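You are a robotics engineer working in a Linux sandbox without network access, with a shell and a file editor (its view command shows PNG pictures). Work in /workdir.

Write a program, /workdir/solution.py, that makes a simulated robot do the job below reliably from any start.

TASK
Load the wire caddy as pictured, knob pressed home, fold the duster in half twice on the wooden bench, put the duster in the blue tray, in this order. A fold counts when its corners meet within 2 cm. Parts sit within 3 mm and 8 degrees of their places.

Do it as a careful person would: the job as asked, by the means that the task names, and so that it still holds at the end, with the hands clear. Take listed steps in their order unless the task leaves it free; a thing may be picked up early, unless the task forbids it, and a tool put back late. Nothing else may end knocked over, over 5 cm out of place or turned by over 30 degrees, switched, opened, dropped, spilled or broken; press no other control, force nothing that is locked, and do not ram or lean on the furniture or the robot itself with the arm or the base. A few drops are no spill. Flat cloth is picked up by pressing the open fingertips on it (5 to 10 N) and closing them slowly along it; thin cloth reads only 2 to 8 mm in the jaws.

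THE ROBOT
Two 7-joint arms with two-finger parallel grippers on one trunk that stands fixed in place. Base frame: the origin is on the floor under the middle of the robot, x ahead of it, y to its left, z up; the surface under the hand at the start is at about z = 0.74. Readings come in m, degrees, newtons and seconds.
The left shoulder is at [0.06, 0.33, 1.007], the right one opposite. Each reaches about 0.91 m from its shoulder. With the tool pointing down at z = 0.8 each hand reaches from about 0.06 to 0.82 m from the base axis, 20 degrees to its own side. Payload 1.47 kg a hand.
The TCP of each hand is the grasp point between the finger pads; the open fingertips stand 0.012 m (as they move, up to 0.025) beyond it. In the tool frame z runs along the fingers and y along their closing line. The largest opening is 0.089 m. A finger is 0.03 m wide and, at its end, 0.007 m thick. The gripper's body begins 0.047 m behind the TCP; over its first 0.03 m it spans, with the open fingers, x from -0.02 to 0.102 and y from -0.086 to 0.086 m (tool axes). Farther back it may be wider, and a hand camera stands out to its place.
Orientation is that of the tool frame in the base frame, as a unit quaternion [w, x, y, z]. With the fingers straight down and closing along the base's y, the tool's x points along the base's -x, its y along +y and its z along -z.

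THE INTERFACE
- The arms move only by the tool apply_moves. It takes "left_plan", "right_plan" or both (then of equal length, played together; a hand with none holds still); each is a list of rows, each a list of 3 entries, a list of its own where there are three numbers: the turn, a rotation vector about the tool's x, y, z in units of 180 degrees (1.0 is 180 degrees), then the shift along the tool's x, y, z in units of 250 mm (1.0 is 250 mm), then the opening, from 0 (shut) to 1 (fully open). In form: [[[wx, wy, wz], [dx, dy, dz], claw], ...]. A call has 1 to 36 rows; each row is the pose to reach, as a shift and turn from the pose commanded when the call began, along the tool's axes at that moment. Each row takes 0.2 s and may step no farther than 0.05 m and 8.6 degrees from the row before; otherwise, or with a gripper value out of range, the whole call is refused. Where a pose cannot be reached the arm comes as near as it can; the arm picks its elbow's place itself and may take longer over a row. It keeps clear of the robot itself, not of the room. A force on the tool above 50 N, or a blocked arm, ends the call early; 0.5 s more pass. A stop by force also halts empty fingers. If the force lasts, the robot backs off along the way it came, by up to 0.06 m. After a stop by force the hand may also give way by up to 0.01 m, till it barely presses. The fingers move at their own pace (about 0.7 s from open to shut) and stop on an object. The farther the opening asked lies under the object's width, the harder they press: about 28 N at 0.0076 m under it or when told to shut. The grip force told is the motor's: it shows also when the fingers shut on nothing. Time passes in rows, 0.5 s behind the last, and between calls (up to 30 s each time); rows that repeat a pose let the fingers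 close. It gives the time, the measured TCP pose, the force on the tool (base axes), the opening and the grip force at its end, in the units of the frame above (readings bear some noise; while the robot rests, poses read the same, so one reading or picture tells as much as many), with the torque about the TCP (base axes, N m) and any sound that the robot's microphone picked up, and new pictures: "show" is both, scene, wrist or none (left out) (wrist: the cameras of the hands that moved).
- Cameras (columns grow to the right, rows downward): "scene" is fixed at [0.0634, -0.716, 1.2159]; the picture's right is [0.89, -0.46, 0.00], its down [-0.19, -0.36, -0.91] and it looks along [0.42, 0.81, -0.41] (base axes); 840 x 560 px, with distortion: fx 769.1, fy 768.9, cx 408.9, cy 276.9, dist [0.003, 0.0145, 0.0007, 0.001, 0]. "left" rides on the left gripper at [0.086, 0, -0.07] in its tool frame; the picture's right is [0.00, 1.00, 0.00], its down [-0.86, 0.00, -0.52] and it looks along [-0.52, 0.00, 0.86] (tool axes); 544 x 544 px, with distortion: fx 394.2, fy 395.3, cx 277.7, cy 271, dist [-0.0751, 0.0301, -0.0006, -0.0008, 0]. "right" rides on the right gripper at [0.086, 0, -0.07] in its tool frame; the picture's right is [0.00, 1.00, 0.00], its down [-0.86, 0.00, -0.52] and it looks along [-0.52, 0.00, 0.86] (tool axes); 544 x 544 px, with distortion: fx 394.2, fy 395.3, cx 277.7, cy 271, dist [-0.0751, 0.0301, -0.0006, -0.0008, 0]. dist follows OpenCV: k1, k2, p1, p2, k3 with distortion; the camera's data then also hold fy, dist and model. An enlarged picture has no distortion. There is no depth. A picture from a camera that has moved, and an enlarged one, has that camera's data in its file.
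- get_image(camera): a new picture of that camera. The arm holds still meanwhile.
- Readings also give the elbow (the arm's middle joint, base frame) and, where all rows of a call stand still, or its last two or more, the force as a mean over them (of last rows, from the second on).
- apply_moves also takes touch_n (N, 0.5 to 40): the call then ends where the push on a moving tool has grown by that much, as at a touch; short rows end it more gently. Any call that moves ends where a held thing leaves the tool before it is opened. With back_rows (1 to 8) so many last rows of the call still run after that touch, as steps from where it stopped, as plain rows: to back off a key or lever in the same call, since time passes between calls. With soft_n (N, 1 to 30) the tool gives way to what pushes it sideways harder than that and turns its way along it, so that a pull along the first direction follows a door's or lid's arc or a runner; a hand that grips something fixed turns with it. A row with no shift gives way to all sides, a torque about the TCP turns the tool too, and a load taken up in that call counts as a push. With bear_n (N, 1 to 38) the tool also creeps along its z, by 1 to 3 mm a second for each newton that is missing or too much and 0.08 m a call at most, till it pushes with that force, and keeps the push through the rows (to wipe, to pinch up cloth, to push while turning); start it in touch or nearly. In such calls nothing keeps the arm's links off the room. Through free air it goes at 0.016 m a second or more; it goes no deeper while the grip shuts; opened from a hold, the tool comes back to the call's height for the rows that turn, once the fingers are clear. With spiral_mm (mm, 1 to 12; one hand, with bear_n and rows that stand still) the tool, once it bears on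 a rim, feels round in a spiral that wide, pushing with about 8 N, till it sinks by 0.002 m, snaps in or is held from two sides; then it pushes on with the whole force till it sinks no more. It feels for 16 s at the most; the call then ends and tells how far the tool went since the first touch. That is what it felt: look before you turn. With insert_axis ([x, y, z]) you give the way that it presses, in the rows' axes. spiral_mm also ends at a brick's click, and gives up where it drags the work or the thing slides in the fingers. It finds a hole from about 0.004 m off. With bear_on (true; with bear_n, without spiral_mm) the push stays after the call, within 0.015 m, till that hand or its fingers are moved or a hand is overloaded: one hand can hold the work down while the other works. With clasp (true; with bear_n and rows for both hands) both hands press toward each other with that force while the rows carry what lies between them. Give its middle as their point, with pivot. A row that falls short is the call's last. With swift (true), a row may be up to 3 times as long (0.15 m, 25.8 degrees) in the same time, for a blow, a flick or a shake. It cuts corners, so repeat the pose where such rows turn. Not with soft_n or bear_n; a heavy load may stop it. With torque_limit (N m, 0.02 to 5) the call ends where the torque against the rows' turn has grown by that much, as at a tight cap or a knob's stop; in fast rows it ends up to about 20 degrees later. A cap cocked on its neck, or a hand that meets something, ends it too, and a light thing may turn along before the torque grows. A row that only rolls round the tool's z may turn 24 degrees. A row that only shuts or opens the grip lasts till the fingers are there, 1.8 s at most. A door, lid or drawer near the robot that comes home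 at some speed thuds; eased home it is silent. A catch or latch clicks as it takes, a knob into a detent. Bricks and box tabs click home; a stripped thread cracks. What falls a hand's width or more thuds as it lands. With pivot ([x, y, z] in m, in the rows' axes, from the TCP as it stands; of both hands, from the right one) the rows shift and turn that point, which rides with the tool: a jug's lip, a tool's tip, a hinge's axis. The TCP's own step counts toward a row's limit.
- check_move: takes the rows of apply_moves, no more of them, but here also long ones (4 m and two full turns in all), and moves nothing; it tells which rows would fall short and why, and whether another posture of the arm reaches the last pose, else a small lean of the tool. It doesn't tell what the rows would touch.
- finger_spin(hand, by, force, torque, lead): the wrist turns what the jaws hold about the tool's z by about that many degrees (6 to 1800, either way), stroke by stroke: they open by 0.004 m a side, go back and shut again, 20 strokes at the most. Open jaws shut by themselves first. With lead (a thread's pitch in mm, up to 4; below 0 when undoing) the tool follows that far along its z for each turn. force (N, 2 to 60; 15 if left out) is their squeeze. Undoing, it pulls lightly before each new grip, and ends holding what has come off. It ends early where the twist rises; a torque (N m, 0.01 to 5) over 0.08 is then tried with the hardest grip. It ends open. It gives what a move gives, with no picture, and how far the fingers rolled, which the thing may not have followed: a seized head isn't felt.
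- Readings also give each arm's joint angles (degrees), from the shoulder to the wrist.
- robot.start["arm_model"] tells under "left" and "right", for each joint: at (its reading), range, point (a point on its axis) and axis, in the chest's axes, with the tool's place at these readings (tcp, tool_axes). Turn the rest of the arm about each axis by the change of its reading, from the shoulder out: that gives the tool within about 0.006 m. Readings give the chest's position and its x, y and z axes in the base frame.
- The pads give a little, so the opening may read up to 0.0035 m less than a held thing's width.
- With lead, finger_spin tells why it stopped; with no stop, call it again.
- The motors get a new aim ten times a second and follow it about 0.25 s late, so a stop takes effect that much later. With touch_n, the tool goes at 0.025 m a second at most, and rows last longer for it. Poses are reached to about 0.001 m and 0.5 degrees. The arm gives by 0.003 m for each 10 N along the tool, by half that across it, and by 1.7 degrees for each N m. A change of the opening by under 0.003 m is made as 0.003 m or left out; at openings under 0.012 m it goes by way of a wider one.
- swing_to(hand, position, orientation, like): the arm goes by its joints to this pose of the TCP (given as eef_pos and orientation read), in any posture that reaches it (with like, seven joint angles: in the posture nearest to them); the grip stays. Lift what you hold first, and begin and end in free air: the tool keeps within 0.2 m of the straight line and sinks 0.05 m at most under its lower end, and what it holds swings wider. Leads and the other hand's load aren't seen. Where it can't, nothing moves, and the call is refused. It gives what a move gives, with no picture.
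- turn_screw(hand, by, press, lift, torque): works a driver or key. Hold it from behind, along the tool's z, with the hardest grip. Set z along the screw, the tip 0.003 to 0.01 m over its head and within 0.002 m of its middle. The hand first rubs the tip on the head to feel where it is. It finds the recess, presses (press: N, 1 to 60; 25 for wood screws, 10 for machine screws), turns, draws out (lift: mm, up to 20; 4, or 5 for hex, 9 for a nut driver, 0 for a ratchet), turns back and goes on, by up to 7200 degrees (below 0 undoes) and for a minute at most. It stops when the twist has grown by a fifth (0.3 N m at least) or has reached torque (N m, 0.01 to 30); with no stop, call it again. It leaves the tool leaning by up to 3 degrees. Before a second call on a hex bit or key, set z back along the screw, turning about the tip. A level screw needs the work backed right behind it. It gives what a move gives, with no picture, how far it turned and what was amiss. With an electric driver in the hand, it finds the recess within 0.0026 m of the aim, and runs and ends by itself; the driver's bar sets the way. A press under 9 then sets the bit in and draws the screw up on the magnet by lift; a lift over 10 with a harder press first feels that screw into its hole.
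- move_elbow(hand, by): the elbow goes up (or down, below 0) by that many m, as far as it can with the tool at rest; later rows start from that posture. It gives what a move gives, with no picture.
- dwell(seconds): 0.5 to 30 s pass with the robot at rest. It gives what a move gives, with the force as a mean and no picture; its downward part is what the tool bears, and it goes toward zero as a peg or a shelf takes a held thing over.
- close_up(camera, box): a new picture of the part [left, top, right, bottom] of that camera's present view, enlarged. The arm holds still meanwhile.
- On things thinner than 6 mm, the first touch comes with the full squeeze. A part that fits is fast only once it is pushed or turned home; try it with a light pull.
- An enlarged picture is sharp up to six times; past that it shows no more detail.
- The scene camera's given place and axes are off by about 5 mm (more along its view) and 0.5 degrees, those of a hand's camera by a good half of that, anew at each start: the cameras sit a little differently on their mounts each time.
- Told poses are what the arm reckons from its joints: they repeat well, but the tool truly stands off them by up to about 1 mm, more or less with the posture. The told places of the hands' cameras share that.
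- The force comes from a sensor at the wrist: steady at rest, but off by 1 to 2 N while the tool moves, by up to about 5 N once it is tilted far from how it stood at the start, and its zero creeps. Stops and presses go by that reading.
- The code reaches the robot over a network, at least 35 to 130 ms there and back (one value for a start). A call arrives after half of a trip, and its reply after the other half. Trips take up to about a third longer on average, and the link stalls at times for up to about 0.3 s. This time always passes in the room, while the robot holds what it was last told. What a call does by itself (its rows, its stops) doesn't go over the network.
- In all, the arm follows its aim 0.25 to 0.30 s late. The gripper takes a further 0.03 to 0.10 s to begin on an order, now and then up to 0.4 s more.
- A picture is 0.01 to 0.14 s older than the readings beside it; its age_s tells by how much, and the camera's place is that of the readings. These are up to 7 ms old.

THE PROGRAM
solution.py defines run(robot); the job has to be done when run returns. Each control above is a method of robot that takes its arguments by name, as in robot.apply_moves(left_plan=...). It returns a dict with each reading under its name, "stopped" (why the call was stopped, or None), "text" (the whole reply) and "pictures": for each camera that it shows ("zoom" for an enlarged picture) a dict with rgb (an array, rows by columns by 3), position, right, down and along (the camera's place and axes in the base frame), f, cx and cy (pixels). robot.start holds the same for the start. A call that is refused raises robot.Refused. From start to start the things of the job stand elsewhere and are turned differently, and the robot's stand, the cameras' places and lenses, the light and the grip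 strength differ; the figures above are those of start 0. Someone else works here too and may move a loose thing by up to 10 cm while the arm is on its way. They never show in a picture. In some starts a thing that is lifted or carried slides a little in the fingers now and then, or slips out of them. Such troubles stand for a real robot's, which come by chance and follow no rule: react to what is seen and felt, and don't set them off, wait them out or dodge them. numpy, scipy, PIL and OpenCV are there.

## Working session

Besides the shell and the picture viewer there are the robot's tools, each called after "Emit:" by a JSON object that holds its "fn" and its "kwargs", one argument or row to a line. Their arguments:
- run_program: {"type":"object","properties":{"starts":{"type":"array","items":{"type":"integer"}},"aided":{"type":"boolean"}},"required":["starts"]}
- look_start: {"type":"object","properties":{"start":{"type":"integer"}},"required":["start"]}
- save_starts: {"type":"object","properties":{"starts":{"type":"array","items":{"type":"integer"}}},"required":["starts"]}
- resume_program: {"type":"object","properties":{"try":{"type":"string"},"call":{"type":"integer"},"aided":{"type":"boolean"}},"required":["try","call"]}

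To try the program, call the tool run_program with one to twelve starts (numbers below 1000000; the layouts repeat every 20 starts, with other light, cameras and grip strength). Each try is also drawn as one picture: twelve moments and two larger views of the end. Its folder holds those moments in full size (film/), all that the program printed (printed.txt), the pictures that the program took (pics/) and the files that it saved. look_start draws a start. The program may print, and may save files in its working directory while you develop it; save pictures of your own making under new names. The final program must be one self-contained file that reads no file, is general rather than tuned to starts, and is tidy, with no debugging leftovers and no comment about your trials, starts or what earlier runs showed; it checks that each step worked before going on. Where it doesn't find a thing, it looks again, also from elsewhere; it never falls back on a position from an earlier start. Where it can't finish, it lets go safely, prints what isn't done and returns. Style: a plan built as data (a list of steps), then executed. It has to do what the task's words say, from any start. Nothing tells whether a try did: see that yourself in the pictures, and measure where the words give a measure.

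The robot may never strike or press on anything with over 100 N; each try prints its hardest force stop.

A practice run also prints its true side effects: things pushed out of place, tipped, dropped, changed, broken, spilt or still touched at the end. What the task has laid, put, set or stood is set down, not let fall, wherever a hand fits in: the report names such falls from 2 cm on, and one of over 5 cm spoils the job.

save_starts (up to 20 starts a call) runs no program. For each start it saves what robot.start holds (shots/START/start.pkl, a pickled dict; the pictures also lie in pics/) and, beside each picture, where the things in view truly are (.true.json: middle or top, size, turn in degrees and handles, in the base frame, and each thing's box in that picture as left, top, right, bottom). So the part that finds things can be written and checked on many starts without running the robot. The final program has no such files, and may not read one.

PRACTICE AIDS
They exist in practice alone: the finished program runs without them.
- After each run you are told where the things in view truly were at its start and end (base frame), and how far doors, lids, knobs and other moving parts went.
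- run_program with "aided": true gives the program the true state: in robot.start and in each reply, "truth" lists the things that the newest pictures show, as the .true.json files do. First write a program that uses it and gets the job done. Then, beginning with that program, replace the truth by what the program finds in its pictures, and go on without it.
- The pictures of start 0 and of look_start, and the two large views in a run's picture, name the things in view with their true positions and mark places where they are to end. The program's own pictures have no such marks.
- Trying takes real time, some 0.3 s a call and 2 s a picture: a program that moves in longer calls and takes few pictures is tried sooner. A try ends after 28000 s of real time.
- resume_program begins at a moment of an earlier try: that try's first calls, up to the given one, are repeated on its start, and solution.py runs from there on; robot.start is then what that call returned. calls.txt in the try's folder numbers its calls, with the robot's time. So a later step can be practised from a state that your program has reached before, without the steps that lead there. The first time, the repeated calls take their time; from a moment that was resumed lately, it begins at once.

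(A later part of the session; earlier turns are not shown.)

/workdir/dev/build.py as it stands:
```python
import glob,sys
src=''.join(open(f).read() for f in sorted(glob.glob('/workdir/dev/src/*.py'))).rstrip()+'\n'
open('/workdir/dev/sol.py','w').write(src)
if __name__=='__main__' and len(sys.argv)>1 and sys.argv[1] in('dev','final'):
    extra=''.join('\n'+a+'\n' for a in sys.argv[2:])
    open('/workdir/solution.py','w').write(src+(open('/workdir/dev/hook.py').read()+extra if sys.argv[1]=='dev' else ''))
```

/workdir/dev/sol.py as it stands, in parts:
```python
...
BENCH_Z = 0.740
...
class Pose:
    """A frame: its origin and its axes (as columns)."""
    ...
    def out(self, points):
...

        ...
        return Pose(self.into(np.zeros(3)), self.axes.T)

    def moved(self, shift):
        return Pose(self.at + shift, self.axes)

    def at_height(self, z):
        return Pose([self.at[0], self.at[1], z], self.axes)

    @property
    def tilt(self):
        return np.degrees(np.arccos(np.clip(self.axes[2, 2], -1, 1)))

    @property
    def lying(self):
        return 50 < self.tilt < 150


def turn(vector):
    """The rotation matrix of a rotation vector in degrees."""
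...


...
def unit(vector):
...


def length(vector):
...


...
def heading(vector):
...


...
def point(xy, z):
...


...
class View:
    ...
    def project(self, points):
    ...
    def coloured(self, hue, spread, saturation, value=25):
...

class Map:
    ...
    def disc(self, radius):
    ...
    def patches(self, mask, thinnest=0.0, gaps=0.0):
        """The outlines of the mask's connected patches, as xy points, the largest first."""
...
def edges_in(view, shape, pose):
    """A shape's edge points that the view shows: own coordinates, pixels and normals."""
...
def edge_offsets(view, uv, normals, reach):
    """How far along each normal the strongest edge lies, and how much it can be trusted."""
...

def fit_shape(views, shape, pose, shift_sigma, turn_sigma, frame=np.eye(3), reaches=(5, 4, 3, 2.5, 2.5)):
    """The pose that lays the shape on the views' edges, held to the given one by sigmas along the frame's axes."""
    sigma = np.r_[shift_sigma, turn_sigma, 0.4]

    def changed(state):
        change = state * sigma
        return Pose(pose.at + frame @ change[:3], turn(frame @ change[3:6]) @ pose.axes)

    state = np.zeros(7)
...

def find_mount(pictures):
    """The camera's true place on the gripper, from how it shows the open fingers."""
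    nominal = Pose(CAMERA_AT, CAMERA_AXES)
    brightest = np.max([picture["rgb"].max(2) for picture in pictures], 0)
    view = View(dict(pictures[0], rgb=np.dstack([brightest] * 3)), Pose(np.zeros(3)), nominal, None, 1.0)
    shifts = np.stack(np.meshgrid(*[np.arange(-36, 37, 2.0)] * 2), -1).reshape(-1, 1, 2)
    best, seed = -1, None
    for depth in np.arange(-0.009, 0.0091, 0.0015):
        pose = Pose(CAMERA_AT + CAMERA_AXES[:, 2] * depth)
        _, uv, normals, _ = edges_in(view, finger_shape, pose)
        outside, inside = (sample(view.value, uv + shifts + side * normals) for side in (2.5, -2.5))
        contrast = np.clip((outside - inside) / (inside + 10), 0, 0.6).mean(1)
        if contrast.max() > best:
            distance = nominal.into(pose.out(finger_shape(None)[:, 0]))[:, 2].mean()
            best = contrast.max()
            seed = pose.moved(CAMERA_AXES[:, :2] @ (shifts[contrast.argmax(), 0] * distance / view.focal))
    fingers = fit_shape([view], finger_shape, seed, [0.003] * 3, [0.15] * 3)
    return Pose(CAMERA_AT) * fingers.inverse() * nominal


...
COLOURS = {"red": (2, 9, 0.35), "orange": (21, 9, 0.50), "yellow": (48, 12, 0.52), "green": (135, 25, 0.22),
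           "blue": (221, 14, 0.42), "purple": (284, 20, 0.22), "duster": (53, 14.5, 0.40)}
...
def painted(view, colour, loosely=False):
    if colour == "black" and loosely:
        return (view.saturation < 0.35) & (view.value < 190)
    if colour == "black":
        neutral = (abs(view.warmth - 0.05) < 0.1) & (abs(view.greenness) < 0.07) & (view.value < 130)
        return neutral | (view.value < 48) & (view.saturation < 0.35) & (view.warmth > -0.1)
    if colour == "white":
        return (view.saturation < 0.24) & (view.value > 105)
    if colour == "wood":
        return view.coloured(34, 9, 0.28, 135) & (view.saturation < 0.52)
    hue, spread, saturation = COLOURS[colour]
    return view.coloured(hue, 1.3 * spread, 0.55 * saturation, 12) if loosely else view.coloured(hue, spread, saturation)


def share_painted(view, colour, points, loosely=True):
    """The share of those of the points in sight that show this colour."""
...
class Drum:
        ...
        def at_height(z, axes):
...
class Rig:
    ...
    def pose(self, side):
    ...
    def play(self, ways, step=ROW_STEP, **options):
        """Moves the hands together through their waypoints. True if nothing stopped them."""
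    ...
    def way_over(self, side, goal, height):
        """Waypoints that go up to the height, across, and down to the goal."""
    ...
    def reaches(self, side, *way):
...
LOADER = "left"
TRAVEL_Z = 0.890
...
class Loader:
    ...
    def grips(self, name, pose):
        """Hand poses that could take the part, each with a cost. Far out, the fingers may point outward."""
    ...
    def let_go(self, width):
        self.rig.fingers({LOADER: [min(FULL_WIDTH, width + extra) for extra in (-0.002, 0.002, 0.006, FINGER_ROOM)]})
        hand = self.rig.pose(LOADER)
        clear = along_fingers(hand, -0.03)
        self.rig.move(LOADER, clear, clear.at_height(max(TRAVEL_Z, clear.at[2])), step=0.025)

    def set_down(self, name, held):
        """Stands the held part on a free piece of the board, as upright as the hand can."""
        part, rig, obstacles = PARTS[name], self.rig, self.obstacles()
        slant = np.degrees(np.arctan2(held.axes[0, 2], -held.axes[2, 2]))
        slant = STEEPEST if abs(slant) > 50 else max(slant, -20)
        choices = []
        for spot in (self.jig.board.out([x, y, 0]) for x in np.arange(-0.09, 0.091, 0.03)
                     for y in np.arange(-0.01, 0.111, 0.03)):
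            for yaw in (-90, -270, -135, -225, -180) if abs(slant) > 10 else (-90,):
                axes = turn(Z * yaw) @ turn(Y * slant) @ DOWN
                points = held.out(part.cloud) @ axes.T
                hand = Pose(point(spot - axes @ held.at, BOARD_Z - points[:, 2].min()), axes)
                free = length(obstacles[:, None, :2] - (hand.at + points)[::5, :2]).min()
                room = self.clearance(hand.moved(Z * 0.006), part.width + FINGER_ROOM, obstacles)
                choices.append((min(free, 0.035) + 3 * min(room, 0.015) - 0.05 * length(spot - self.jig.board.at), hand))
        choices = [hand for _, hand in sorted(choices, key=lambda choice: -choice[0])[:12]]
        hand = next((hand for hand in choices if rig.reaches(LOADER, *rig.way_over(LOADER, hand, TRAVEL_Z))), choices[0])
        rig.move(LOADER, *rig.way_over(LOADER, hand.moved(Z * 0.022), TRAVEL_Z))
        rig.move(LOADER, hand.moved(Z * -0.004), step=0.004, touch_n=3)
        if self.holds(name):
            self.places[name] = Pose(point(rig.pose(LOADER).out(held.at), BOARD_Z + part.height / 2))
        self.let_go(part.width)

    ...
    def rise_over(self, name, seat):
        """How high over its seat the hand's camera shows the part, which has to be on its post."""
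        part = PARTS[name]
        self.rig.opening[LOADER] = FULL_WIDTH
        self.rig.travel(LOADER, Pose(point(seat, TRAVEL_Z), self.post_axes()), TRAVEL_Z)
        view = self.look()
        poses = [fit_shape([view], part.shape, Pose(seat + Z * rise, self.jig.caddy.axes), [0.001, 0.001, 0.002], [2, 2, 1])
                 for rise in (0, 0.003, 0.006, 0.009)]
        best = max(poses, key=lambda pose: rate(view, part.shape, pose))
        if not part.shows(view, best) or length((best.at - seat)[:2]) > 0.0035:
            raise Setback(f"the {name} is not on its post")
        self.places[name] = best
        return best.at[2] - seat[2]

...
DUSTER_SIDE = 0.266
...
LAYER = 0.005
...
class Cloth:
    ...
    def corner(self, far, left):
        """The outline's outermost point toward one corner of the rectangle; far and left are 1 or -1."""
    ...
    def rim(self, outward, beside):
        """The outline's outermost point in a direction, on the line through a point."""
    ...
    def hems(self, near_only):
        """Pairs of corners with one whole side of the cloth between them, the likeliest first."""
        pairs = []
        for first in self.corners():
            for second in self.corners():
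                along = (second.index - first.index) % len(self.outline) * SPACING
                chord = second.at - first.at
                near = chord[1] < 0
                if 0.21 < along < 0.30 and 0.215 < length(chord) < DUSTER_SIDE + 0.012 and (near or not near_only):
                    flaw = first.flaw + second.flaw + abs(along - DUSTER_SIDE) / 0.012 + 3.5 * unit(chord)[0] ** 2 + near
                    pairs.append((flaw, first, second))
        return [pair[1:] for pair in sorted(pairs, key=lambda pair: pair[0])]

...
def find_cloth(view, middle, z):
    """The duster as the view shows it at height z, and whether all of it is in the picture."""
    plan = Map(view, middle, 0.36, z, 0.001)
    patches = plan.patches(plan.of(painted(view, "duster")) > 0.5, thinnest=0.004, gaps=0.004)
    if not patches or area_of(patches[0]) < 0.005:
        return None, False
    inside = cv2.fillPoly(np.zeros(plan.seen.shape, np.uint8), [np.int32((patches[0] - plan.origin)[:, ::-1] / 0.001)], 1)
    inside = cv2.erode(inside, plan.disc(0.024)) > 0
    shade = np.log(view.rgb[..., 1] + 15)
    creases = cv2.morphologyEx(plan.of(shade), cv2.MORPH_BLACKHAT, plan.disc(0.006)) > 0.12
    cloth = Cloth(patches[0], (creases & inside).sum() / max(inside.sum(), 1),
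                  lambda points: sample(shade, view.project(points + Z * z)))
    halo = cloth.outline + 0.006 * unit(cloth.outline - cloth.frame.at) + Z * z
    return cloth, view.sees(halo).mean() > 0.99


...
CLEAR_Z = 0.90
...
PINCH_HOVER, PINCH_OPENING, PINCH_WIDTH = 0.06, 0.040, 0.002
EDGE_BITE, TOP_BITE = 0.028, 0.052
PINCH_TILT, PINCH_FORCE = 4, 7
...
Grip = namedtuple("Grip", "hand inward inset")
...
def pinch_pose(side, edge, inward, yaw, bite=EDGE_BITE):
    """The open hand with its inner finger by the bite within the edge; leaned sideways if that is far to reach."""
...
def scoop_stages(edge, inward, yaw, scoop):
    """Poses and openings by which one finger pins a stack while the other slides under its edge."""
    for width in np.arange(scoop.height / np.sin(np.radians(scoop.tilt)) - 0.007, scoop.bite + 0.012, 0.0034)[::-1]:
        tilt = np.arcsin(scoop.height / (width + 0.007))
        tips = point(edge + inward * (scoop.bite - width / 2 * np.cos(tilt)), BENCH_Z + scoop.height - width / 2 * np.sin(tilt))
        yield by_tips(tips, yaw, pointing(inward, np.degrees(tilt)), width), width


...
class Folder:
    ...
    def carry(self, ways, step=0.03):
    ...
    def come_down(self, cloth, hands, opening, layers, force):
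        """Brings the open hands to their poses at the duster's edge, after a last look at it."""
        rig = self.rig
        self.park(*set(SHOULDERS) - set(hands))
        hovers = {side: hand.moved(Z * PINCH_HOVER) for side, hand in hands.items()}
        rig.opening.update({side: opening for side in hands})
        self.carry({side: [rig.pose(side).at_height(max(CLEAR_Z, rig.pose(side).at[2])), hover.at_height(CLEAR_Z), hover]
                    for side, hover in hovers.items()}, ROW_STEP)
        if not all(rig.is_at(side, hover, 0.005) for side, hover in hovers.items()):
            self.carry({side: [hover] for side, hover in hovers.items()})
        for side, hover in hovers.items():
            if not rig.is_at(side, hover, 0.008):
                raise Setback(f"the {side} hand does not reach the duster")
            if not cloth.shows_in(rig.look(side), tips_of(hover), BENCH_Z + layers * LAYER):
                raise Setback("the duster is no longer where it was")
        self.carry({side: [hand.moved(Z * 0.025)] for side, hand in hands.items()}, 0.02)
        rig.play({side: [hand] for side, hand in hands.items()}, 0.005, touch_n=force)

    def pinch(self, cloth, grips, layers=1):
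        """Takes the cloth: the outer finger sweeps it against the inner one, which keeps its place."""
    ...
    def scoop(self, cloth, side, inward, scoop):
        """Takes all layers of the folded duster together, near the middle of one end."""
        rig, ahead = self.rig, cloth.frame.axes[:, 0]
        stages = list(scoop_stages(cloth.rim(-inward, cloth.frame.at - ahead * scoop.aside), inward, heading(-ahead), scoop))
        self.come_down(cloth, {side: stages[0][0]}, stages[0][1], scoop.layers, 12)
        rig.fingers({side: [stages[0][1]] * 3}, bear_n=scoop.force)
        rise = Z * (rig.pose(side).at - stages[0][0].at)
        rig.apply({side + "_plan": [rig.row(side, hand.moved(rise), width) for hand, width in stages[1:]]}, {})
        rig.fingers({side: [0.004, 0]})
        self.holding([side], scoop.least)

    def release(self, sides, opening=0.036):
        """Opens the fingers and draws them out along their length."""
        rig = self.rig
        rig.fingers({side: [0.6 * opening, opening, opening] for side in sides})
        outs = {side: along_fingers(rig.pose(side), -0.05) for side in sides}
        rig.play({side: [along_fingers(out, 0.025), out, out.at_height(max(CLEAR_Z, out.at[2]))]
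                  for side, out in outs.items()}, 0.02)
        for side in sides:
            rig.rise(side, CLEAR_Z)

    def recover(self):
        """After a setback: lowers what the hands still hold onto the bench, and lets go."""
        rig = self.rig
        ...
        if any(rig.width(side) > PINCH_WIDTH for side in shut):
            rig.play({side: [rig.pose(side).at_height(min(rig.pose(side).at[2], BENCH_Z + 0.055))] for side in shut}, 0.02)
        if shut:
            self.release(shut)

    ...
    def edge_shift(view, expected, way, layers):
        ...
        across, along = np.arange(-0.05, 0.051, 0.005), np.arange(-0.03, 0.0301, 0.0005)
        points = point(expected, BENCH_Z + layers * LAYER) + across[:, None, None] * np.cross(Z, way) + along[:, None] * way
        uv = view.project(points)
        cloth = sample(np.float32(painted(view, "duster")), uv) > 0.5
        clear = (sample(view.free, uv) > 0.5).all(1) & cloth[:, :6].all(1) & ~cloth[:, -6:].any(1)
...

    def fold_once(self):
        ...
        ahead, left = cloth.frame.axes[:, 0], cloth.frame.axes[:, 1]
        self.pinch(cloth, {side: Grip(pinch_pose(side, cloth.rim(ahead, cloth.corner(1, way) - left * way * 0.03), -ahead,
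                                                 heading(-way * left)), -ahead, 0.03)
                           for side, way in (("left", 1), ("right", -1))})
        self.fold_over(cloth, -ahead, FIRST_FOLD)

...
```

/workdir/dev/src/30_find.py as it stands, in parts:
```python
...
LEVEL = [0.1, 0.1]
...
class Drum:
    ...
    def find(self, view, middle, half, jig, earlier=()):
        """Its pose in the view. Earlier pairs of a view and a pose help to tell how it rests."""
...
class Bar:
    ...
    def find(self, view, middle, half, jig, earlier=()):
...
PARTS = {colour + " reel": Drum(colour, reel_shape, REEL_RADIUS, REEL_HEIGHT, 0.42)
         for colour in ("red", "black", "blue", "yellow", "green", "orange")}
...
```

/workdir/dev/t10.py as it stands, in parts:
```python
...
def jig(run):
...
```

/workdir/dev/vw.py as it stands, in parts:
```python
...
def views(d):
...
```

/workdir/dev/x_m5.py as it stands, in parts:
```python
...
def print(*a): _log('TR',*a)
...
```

View /workdir/tmp/a.png

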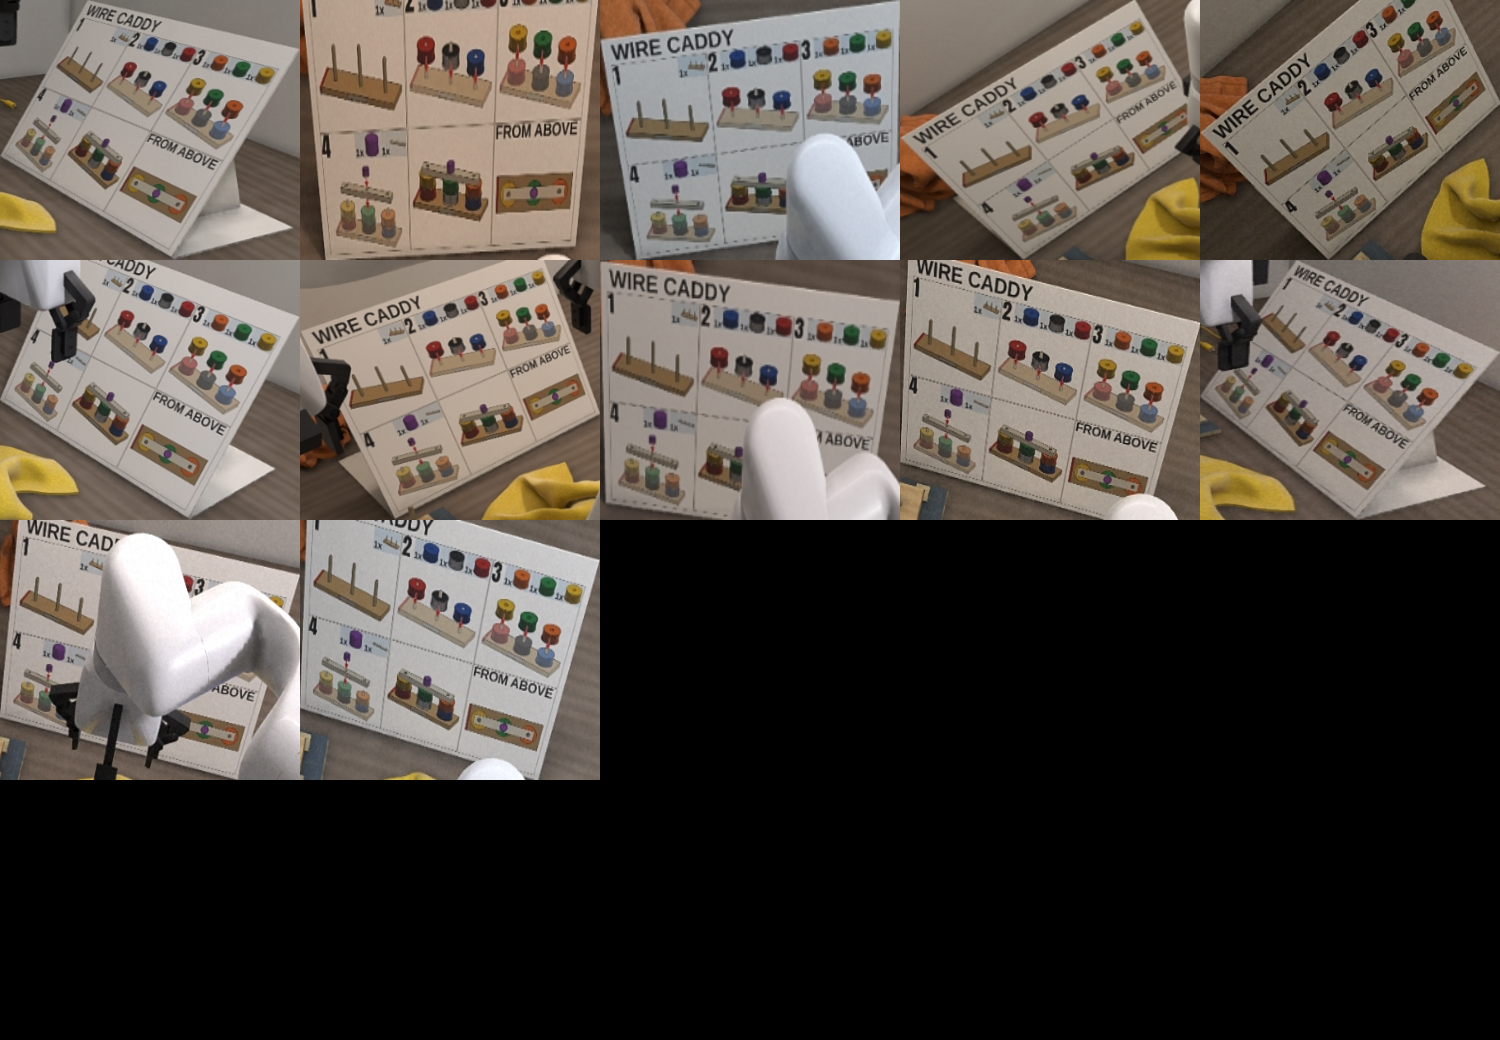

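```bash
cd /workdir/dev; python3 - <<'E'
def sub(f,a,b,n=1):
    s=open('src/'+f).read(); assert s.count(a)>=1,(f,a); assert n!=1 or s.count(a)==1,(f,a,s.count(a)); open('src/'+f,'w').write(s.replace(a,b))
sub('30_find.py','''    hue, spread, saturation = COLOURS[colour]
    return view.coloured(hue, 1.3 * spread, 0.55 * saturation, 12) if loosely else view.coloured(hue, spread, saturation)
''','''    hue, spread, saturation = COLOURS[colour]
    if loosely:
        return view.coloured(hue, 1.3 * spread, 0.55 * saturation, 12)
    return view.coloured(hue, spread, saturation)
''')
f='50_caddy.py'
sub(f,'''                choices.append((min(free, 0.035) + 3 * min(room, 0.015) - 0.05 * length(spot - self.jig.board.at), hand))
        choices = [hand for _, hand in sorted(choices, key=lambda choice: -choice[0])[:12]]
        hand = next((hand for hand in choices if rig.reaches(LOADER, *rig.way_over(LOADER, hand, TRAVEL_Z))), choices[0])
''','''                merit = min(free, 0.035) + 3 * min(room, 0.015) - 0.05 * length(spot - self.jig.board.at)
                choices.append((merit, hand))
        best = [hand for _, hand in sorted(choices, key=lambda choice: -choice[0])[:12]]
        hand = next((hand for hand in best if rig.reaches(LOADER, *rig.way_over(LOADER, hand, TRAVEL_Z))), best[0])
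''')
sub(f,'''        poses = [fit_shape([view], part.shape, Pose(seat + Z * rise, self.jig.caddy.axes), [0.001, 0.001, 0.002], [2, 2, 1])
                 for rise in (0, 0.003, 0.006, 0.009)]
''','''        seeds = [Pose(seat + Z * rise, self.jig.caddy.axes) for rise in (0, 0.003, 0.006, 0.009)]
        poses = [fit_shape([view], part.shape, seed, [0.001, 0.001, 0.002], [2, 2, 1]) for seed in seeds]
''')
f='60_duster.py'
sub(f,'''                    flaw = first.flaw + second.flaw + abs(along - DUSTER_SIDE) / 0.012 + 3.5 * unit(chord)[0] ** 2 + near
                    pairs.append((flaw, first, second))
''','''                    flaw = first.flaw + second.flaw + abs(along - DUSTER_SIDE) / 0.012
                    pairs.append((flaw + 3.5 * unit(chord)[0] ** 2 + near, first, second))
''')
sub(f,'''    inside = cv2.fillPoly(np.zeros(plan.seen.shape, np.uint8), [np.int32((patches[0] - plan.origin)[:, ::-1] / 0.001)], 1)
    inside = cv2.erode(inside, plan.disc(0.024)) > 0
''','''    cells = np.int32((patches[0] - plan.origin)[:, ::-1] / plan.cell)
    inside = cv2.erode(cv2.fillPoly(np.zeros(plan.seen.shape, np.uint8), [cells], 1), plan.disc(0.024)) > 0
''')
sub(f,'''        tips = point(edge + inward * (scoop.bite - width / 2 * np.cos(tilt)), BENCH_Z + scoop.height - width / 2 * np.sin(tilt))
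''','''        pinned = point(edge + inward * scoop.bite, BENCH_Z + scoop.height)
        tips = pinned - width / 2 * (inward * np.cos(tilt) + Z * np.sin(tilt))
''')
sub(f,'''        self.carry({side: [rig.pose(side).at_height(max(CLEAR_Z, rig.pose(side).at[2])), hover.at_height(CLEAR_Z), hover]
''','''        self.carry({side: [rig.pose(side).at_least(CLEAR_Z), hover.at_height(CLEAR_Z), hover]
''')
sub(f,'out.at_height(max(CLEAR_Z, out.at[2]))','out.at_least(CLEAR_Z)')
sub('50_caddy.py','clear.at_height(max(TRAVEL_Z, clear.at[2]))','clear.at_least(TRAVEL_Z)')
sub('10_geometry.py','''    @property
    def tilt(self):''','''    def at_least(self, z):
        return self.at_height(max(z, self.at[2]))

    @property
    def tilt(self):''')
sub(f,'''        stages = list(scoop_stages(cloth.rim(-inward, cloth.frame.at - ahead * scoop.aside), inward, heading(-ahead), scoop))
''','''        edge = cloth.rim(-inward, cloth.frame.at - ahead * scoop.aside)
        stages = list(scoop_stages(edge, inward, heading(-ahead), scoop))
''')
sub(f,'''            rig.play({side: [rig.pose(side).at_height(min(rig.pose(side).at[2], BENCH_Z + 0.055))] for side in shut}, 0.02)
''','''            hands = {side: rig.pose(side) for side in shut}
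            rig.play({side: [hand.at_height(min(hand.at[2], BENCH_Z + 0.055))] for side, hand in hands.items()}, 0.02)
''')
sub(f,'''        points = point(expected, BENCH_Z + layers * LAYER) + across[:, None, None] * np.cross(Z, way) + along[:, None] * way
        uv = view.project(points)
''','''        line = point(expected, BENCH_Z + layers * LAYER) + along[:, None] * way
        uv = view.project(line + across[:, None, None] * np.cross(Z, way))
''')
sub(f,'''        self.pinch(cloth, {side: Grip(pinch_pose(side, cloth.rim(ahead, cloth.corner(1, way) - left * way * 0.03), -ahead,
                                                 heading(-way * left)), -ahead, 0.03)
                           for side, way in (("left", 1), ("right", -1))})
''','''        grips = {}
        for side, way in (("left", 1), ("right", -1)):
            edge = cloth.rim(ahead, cloth.corner(1, way) - left * way * CORNER_INSET)
            grips[side] = Grip(pinch_pose(side, edge, -ahead, heading(-way * left)), -ahead, CORNER_INSET)
        self.pinch(cloth, grips)
''')
sub(f,'EDGE_BITE, TOP_BITE = 0.028, 0.052','EDGE_BITE, TOP_BITE, CORNER_INSET = 0.028, 0.052, 0.030')
# every fit uses one view
import re
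for g in ('20_view.py','30_find.py','50_caddy.py'):
    s=open('src/'+g).read(); s=s.replace('fit_shape([view],','fit_shape(view,'); open('src/'+g,'w').write(s)
s=open('src/20_view.py').read()
a=s.index('def fit_shape('); b=s.index('def find_mount(')
s=s[:a]+'''def fit_shape(view, shape, pose, shift_sigma, turn_sigma, frame=np.eye(3), reaches=(5, 4, 3, 2.5, 2.5)):
    """The pose that lays the shape on the view's edges, held to the given one by sigmas along the frame's axes.

    A seventh unknown lets the outline grow or shrink a little, as blur makes it do.
    """
    sigma = np.r_[shift_sigma, turn_sigma, 0.4]

    def changed(state):
        change = state * sigma
        return Pose(pose.at + frame @ change[:3], turn(frame @ change[3:6]) @ pose.axes)

    state = np.zeros(7)
    for reach in reaches:
        own, uv, normals, _ = edges_in(view, shape, changed(state))
        if len(uv) < 5:
            break
        offset, trust = edge_offsets(view, uv, normals, reach)
        offset = offset - state[6] * sigma[6]
        columns = [((view.project(changed(state + 0.01 * nudge).out(own)) - uv) * normals).sum(1) / 0.01
                   for nudge in np.eye(7)[:6]]
        slope, step = np.stack(columns + [np.full(len(uv), sigma[6])], 1), np.zeros(7)
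        for scale in (reach / 2, reach / 4, 0.6):
            weighted = slope.T * trust / (1 + ((offset - slope @ step) / scale) ** 2) / 0.8 ** 2
            step = np.linalg.solve(weighted @ slope + np.eye(7), weighted @ offset - state)
        state = state + step
    return changed(state)


'''+s[b:]
open('src/20_view.py','w').write(s)
E
grep -n "fit_shape(" src/*.py | cut -c1-150; awk 'length>120 {print FILENAME": "FNR": "length}' src/*.py; grep -n "fit_shape" *.py | grep -v "^sol.py" | wc -l; ls t1[0-7].py; head -30 t17.py
```

```text
src/20_view.py:257:def fit_shape(view, shape, pose, shift_sigma, turn_sigma, frame=np.eye(3), reaches=(5, 4, 3, 2.5, 2.5)):
src/20_view.py:301:    fingers = fit_shape(view, finger_shape, seed, [0.003] * 3, [0.15] * 3)
src/30_find.py:40:        caddy = fit_shape(view, caddy_shape, max(seeds, key=lambda seed: seed[0])[1],
src/30_find.py:133:        return fit_shape(view, self.shape, guess, [0.004, 0.004, 0.0012], [lean, lean, 8])
src/30_find.py:218:                poses.append(fit_shape(view, bar_shape, guess, [0.004, 0.004, 0.002], [1, 1 + abs(slope) / 2, 3],
src/50_caddy.py:74:            caddy = max((fit_shape(view, shape, seed, [0.004, 0.004, 0.0015], LEVEL + [1.5]) for seed in seeds),
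src/50_caddy.py:245:        poses = [fit_shape(view, part.shape, seed, [0.003, 0.0006, 0.003], [1.5, 5, 1.5], view.tool.axes,
src/50_caddy.py:336:        poses = [fit_shape(view, part.shape, seed, [0.001, 0.001, 0.002], [2, 2, 1]) for seed in seeds]
3
t10.py
t11.py
t12.py
t13.py
t14.py
t15.py
t16.py
t17.py
from t10 import *
import re,sys
ORDER=[("red reel",1,0),("black reel",0,0),("blue reel",-1,0),("yellow reel",1,.024),("green reel",0,.024),("orange reel",-1,.024),("top bar",0,.048)]
rng=np.random.default_rng(0)
for d in sorted(glob.glob('/workdir/runs/041_*')):
    run=d.split('/')[-1]; V=views(run); J=jig(run); out=[]
    log=open(d+'/log.txt').read()
    done=[(float(t),n) for t,n in re.findall(r'([\d.]+) load (\w+ \w+) ->',log)]
    for n in V.ns:
        v=V[n]
        if length(v.tool.at-point(J.on_post(0,0),TRAVEL_Z))>0.004 or v.meta['width'] is None: continue
        T=[t for t in v.truth if t['name']=='wire caddy']
        if not T: continue
        L=[nm for t,nm in done if t<=v.meta['t']+0.06]
        seats={nm:X*p*POST_PITCH+Z*(CADDY_DECK+h+PARTS[nm].height/2) for nm,p,h in ORDER if nm in L}
        def shape(eye):
            parts=[PARTS[nm].shape(eye-s)+[s,0*s] for nm,s in seats.items()]
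            return np.concatenate([caddy_shape(eye)]+parts)
        t0=time.time()
        off=Pose(np.r_[rng.uniform(-.012,.012,2),0],turn(Z*rng.uniform(-3,3)))
        seeds=[slide_onto_edges(v,shape,J.caddy*off*Pose([0,0,0],turn(Z*k)),0.015) for k in (-3,-1.5,0,1.5,3)]
        seed=max(seeds,key=lambda s:s[0])[1]
        c=fit_shape([v],shape,seed,[0.004,0.004,0.0003],LEVEL+[1.5])
        out.append('V%d/%d %s h%.1f t%s r%.2f %.1fs'%(n,len(seats),np.round((c.at-J.caddy.at)[:2]*1000,1),heading(c.axes[:,0])-heading(J.caddy.axes[:,0]),np.round((np.array(T[0]['centre'])-J.caddy.at)[:2]*1000),rate(v,shape,c),time.time()-t0))
    print(run[-3:],' | '.join(out[:5]))
```

```bash
cd /workdir/dev; python3 - <<'E'
def sub(f,a,b):
    s=open('src/'+f).read(); assert s.count(a)==1,(f,a,s.count(a)); open('src/'+f,'w').write(s.replace(a,b))
sub('30_find.py','''        caddy = fit_shape(view, caddy_shape, max(seeds, key=lambda seed: seed[0])[1],
                          [0.01, 0.01, 0.002], LEVEL + [3])''','''        caddy = fit_shape(view, caddy_shape, max(seeds, key=lambda seed: seed[0])[1], [0.01, 0.01, 0.002], LEVEL + [3])''')
E
python3 build.py final; python3 - <<'E'
from t10 import *
run='046_start337'; V=views(run); J=jig(run)
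for nm in ('red reel','knob','top bar'):
    p=PARTS[nm].find(V[4],J.board.at,0.36,J); print(nm,np.round(p.at*1000,1))
E
grep "V4 " /workdir/runs/046_start337/log.txt | grep -E "red|purple|white" | cut -c1-80; wc /workdir/solution.py
```

```text
red reel [458.2 480.  763. ]
knob [410.2 377.2 759.5]
top bar [519.4 417.7 757.3]
   8.9 find red V4 (458.2 480.0 763.0 h0.0 l0.5,0.3) err [0.2 1.  0. ] tilt 0 r0
   8.9 find white V4 (519.4 417.7 757.3 h89.9 l-0.9,0.1) err [ 0.4  0.7 -0.7] ti
   8.9 find purple V4 (410.2 377.2 759.5 h-0.1 l-1.0,0.8) err [0.2 0.2 0.5] tilt
 1897 11265 95170 /workdir/solution.py
```

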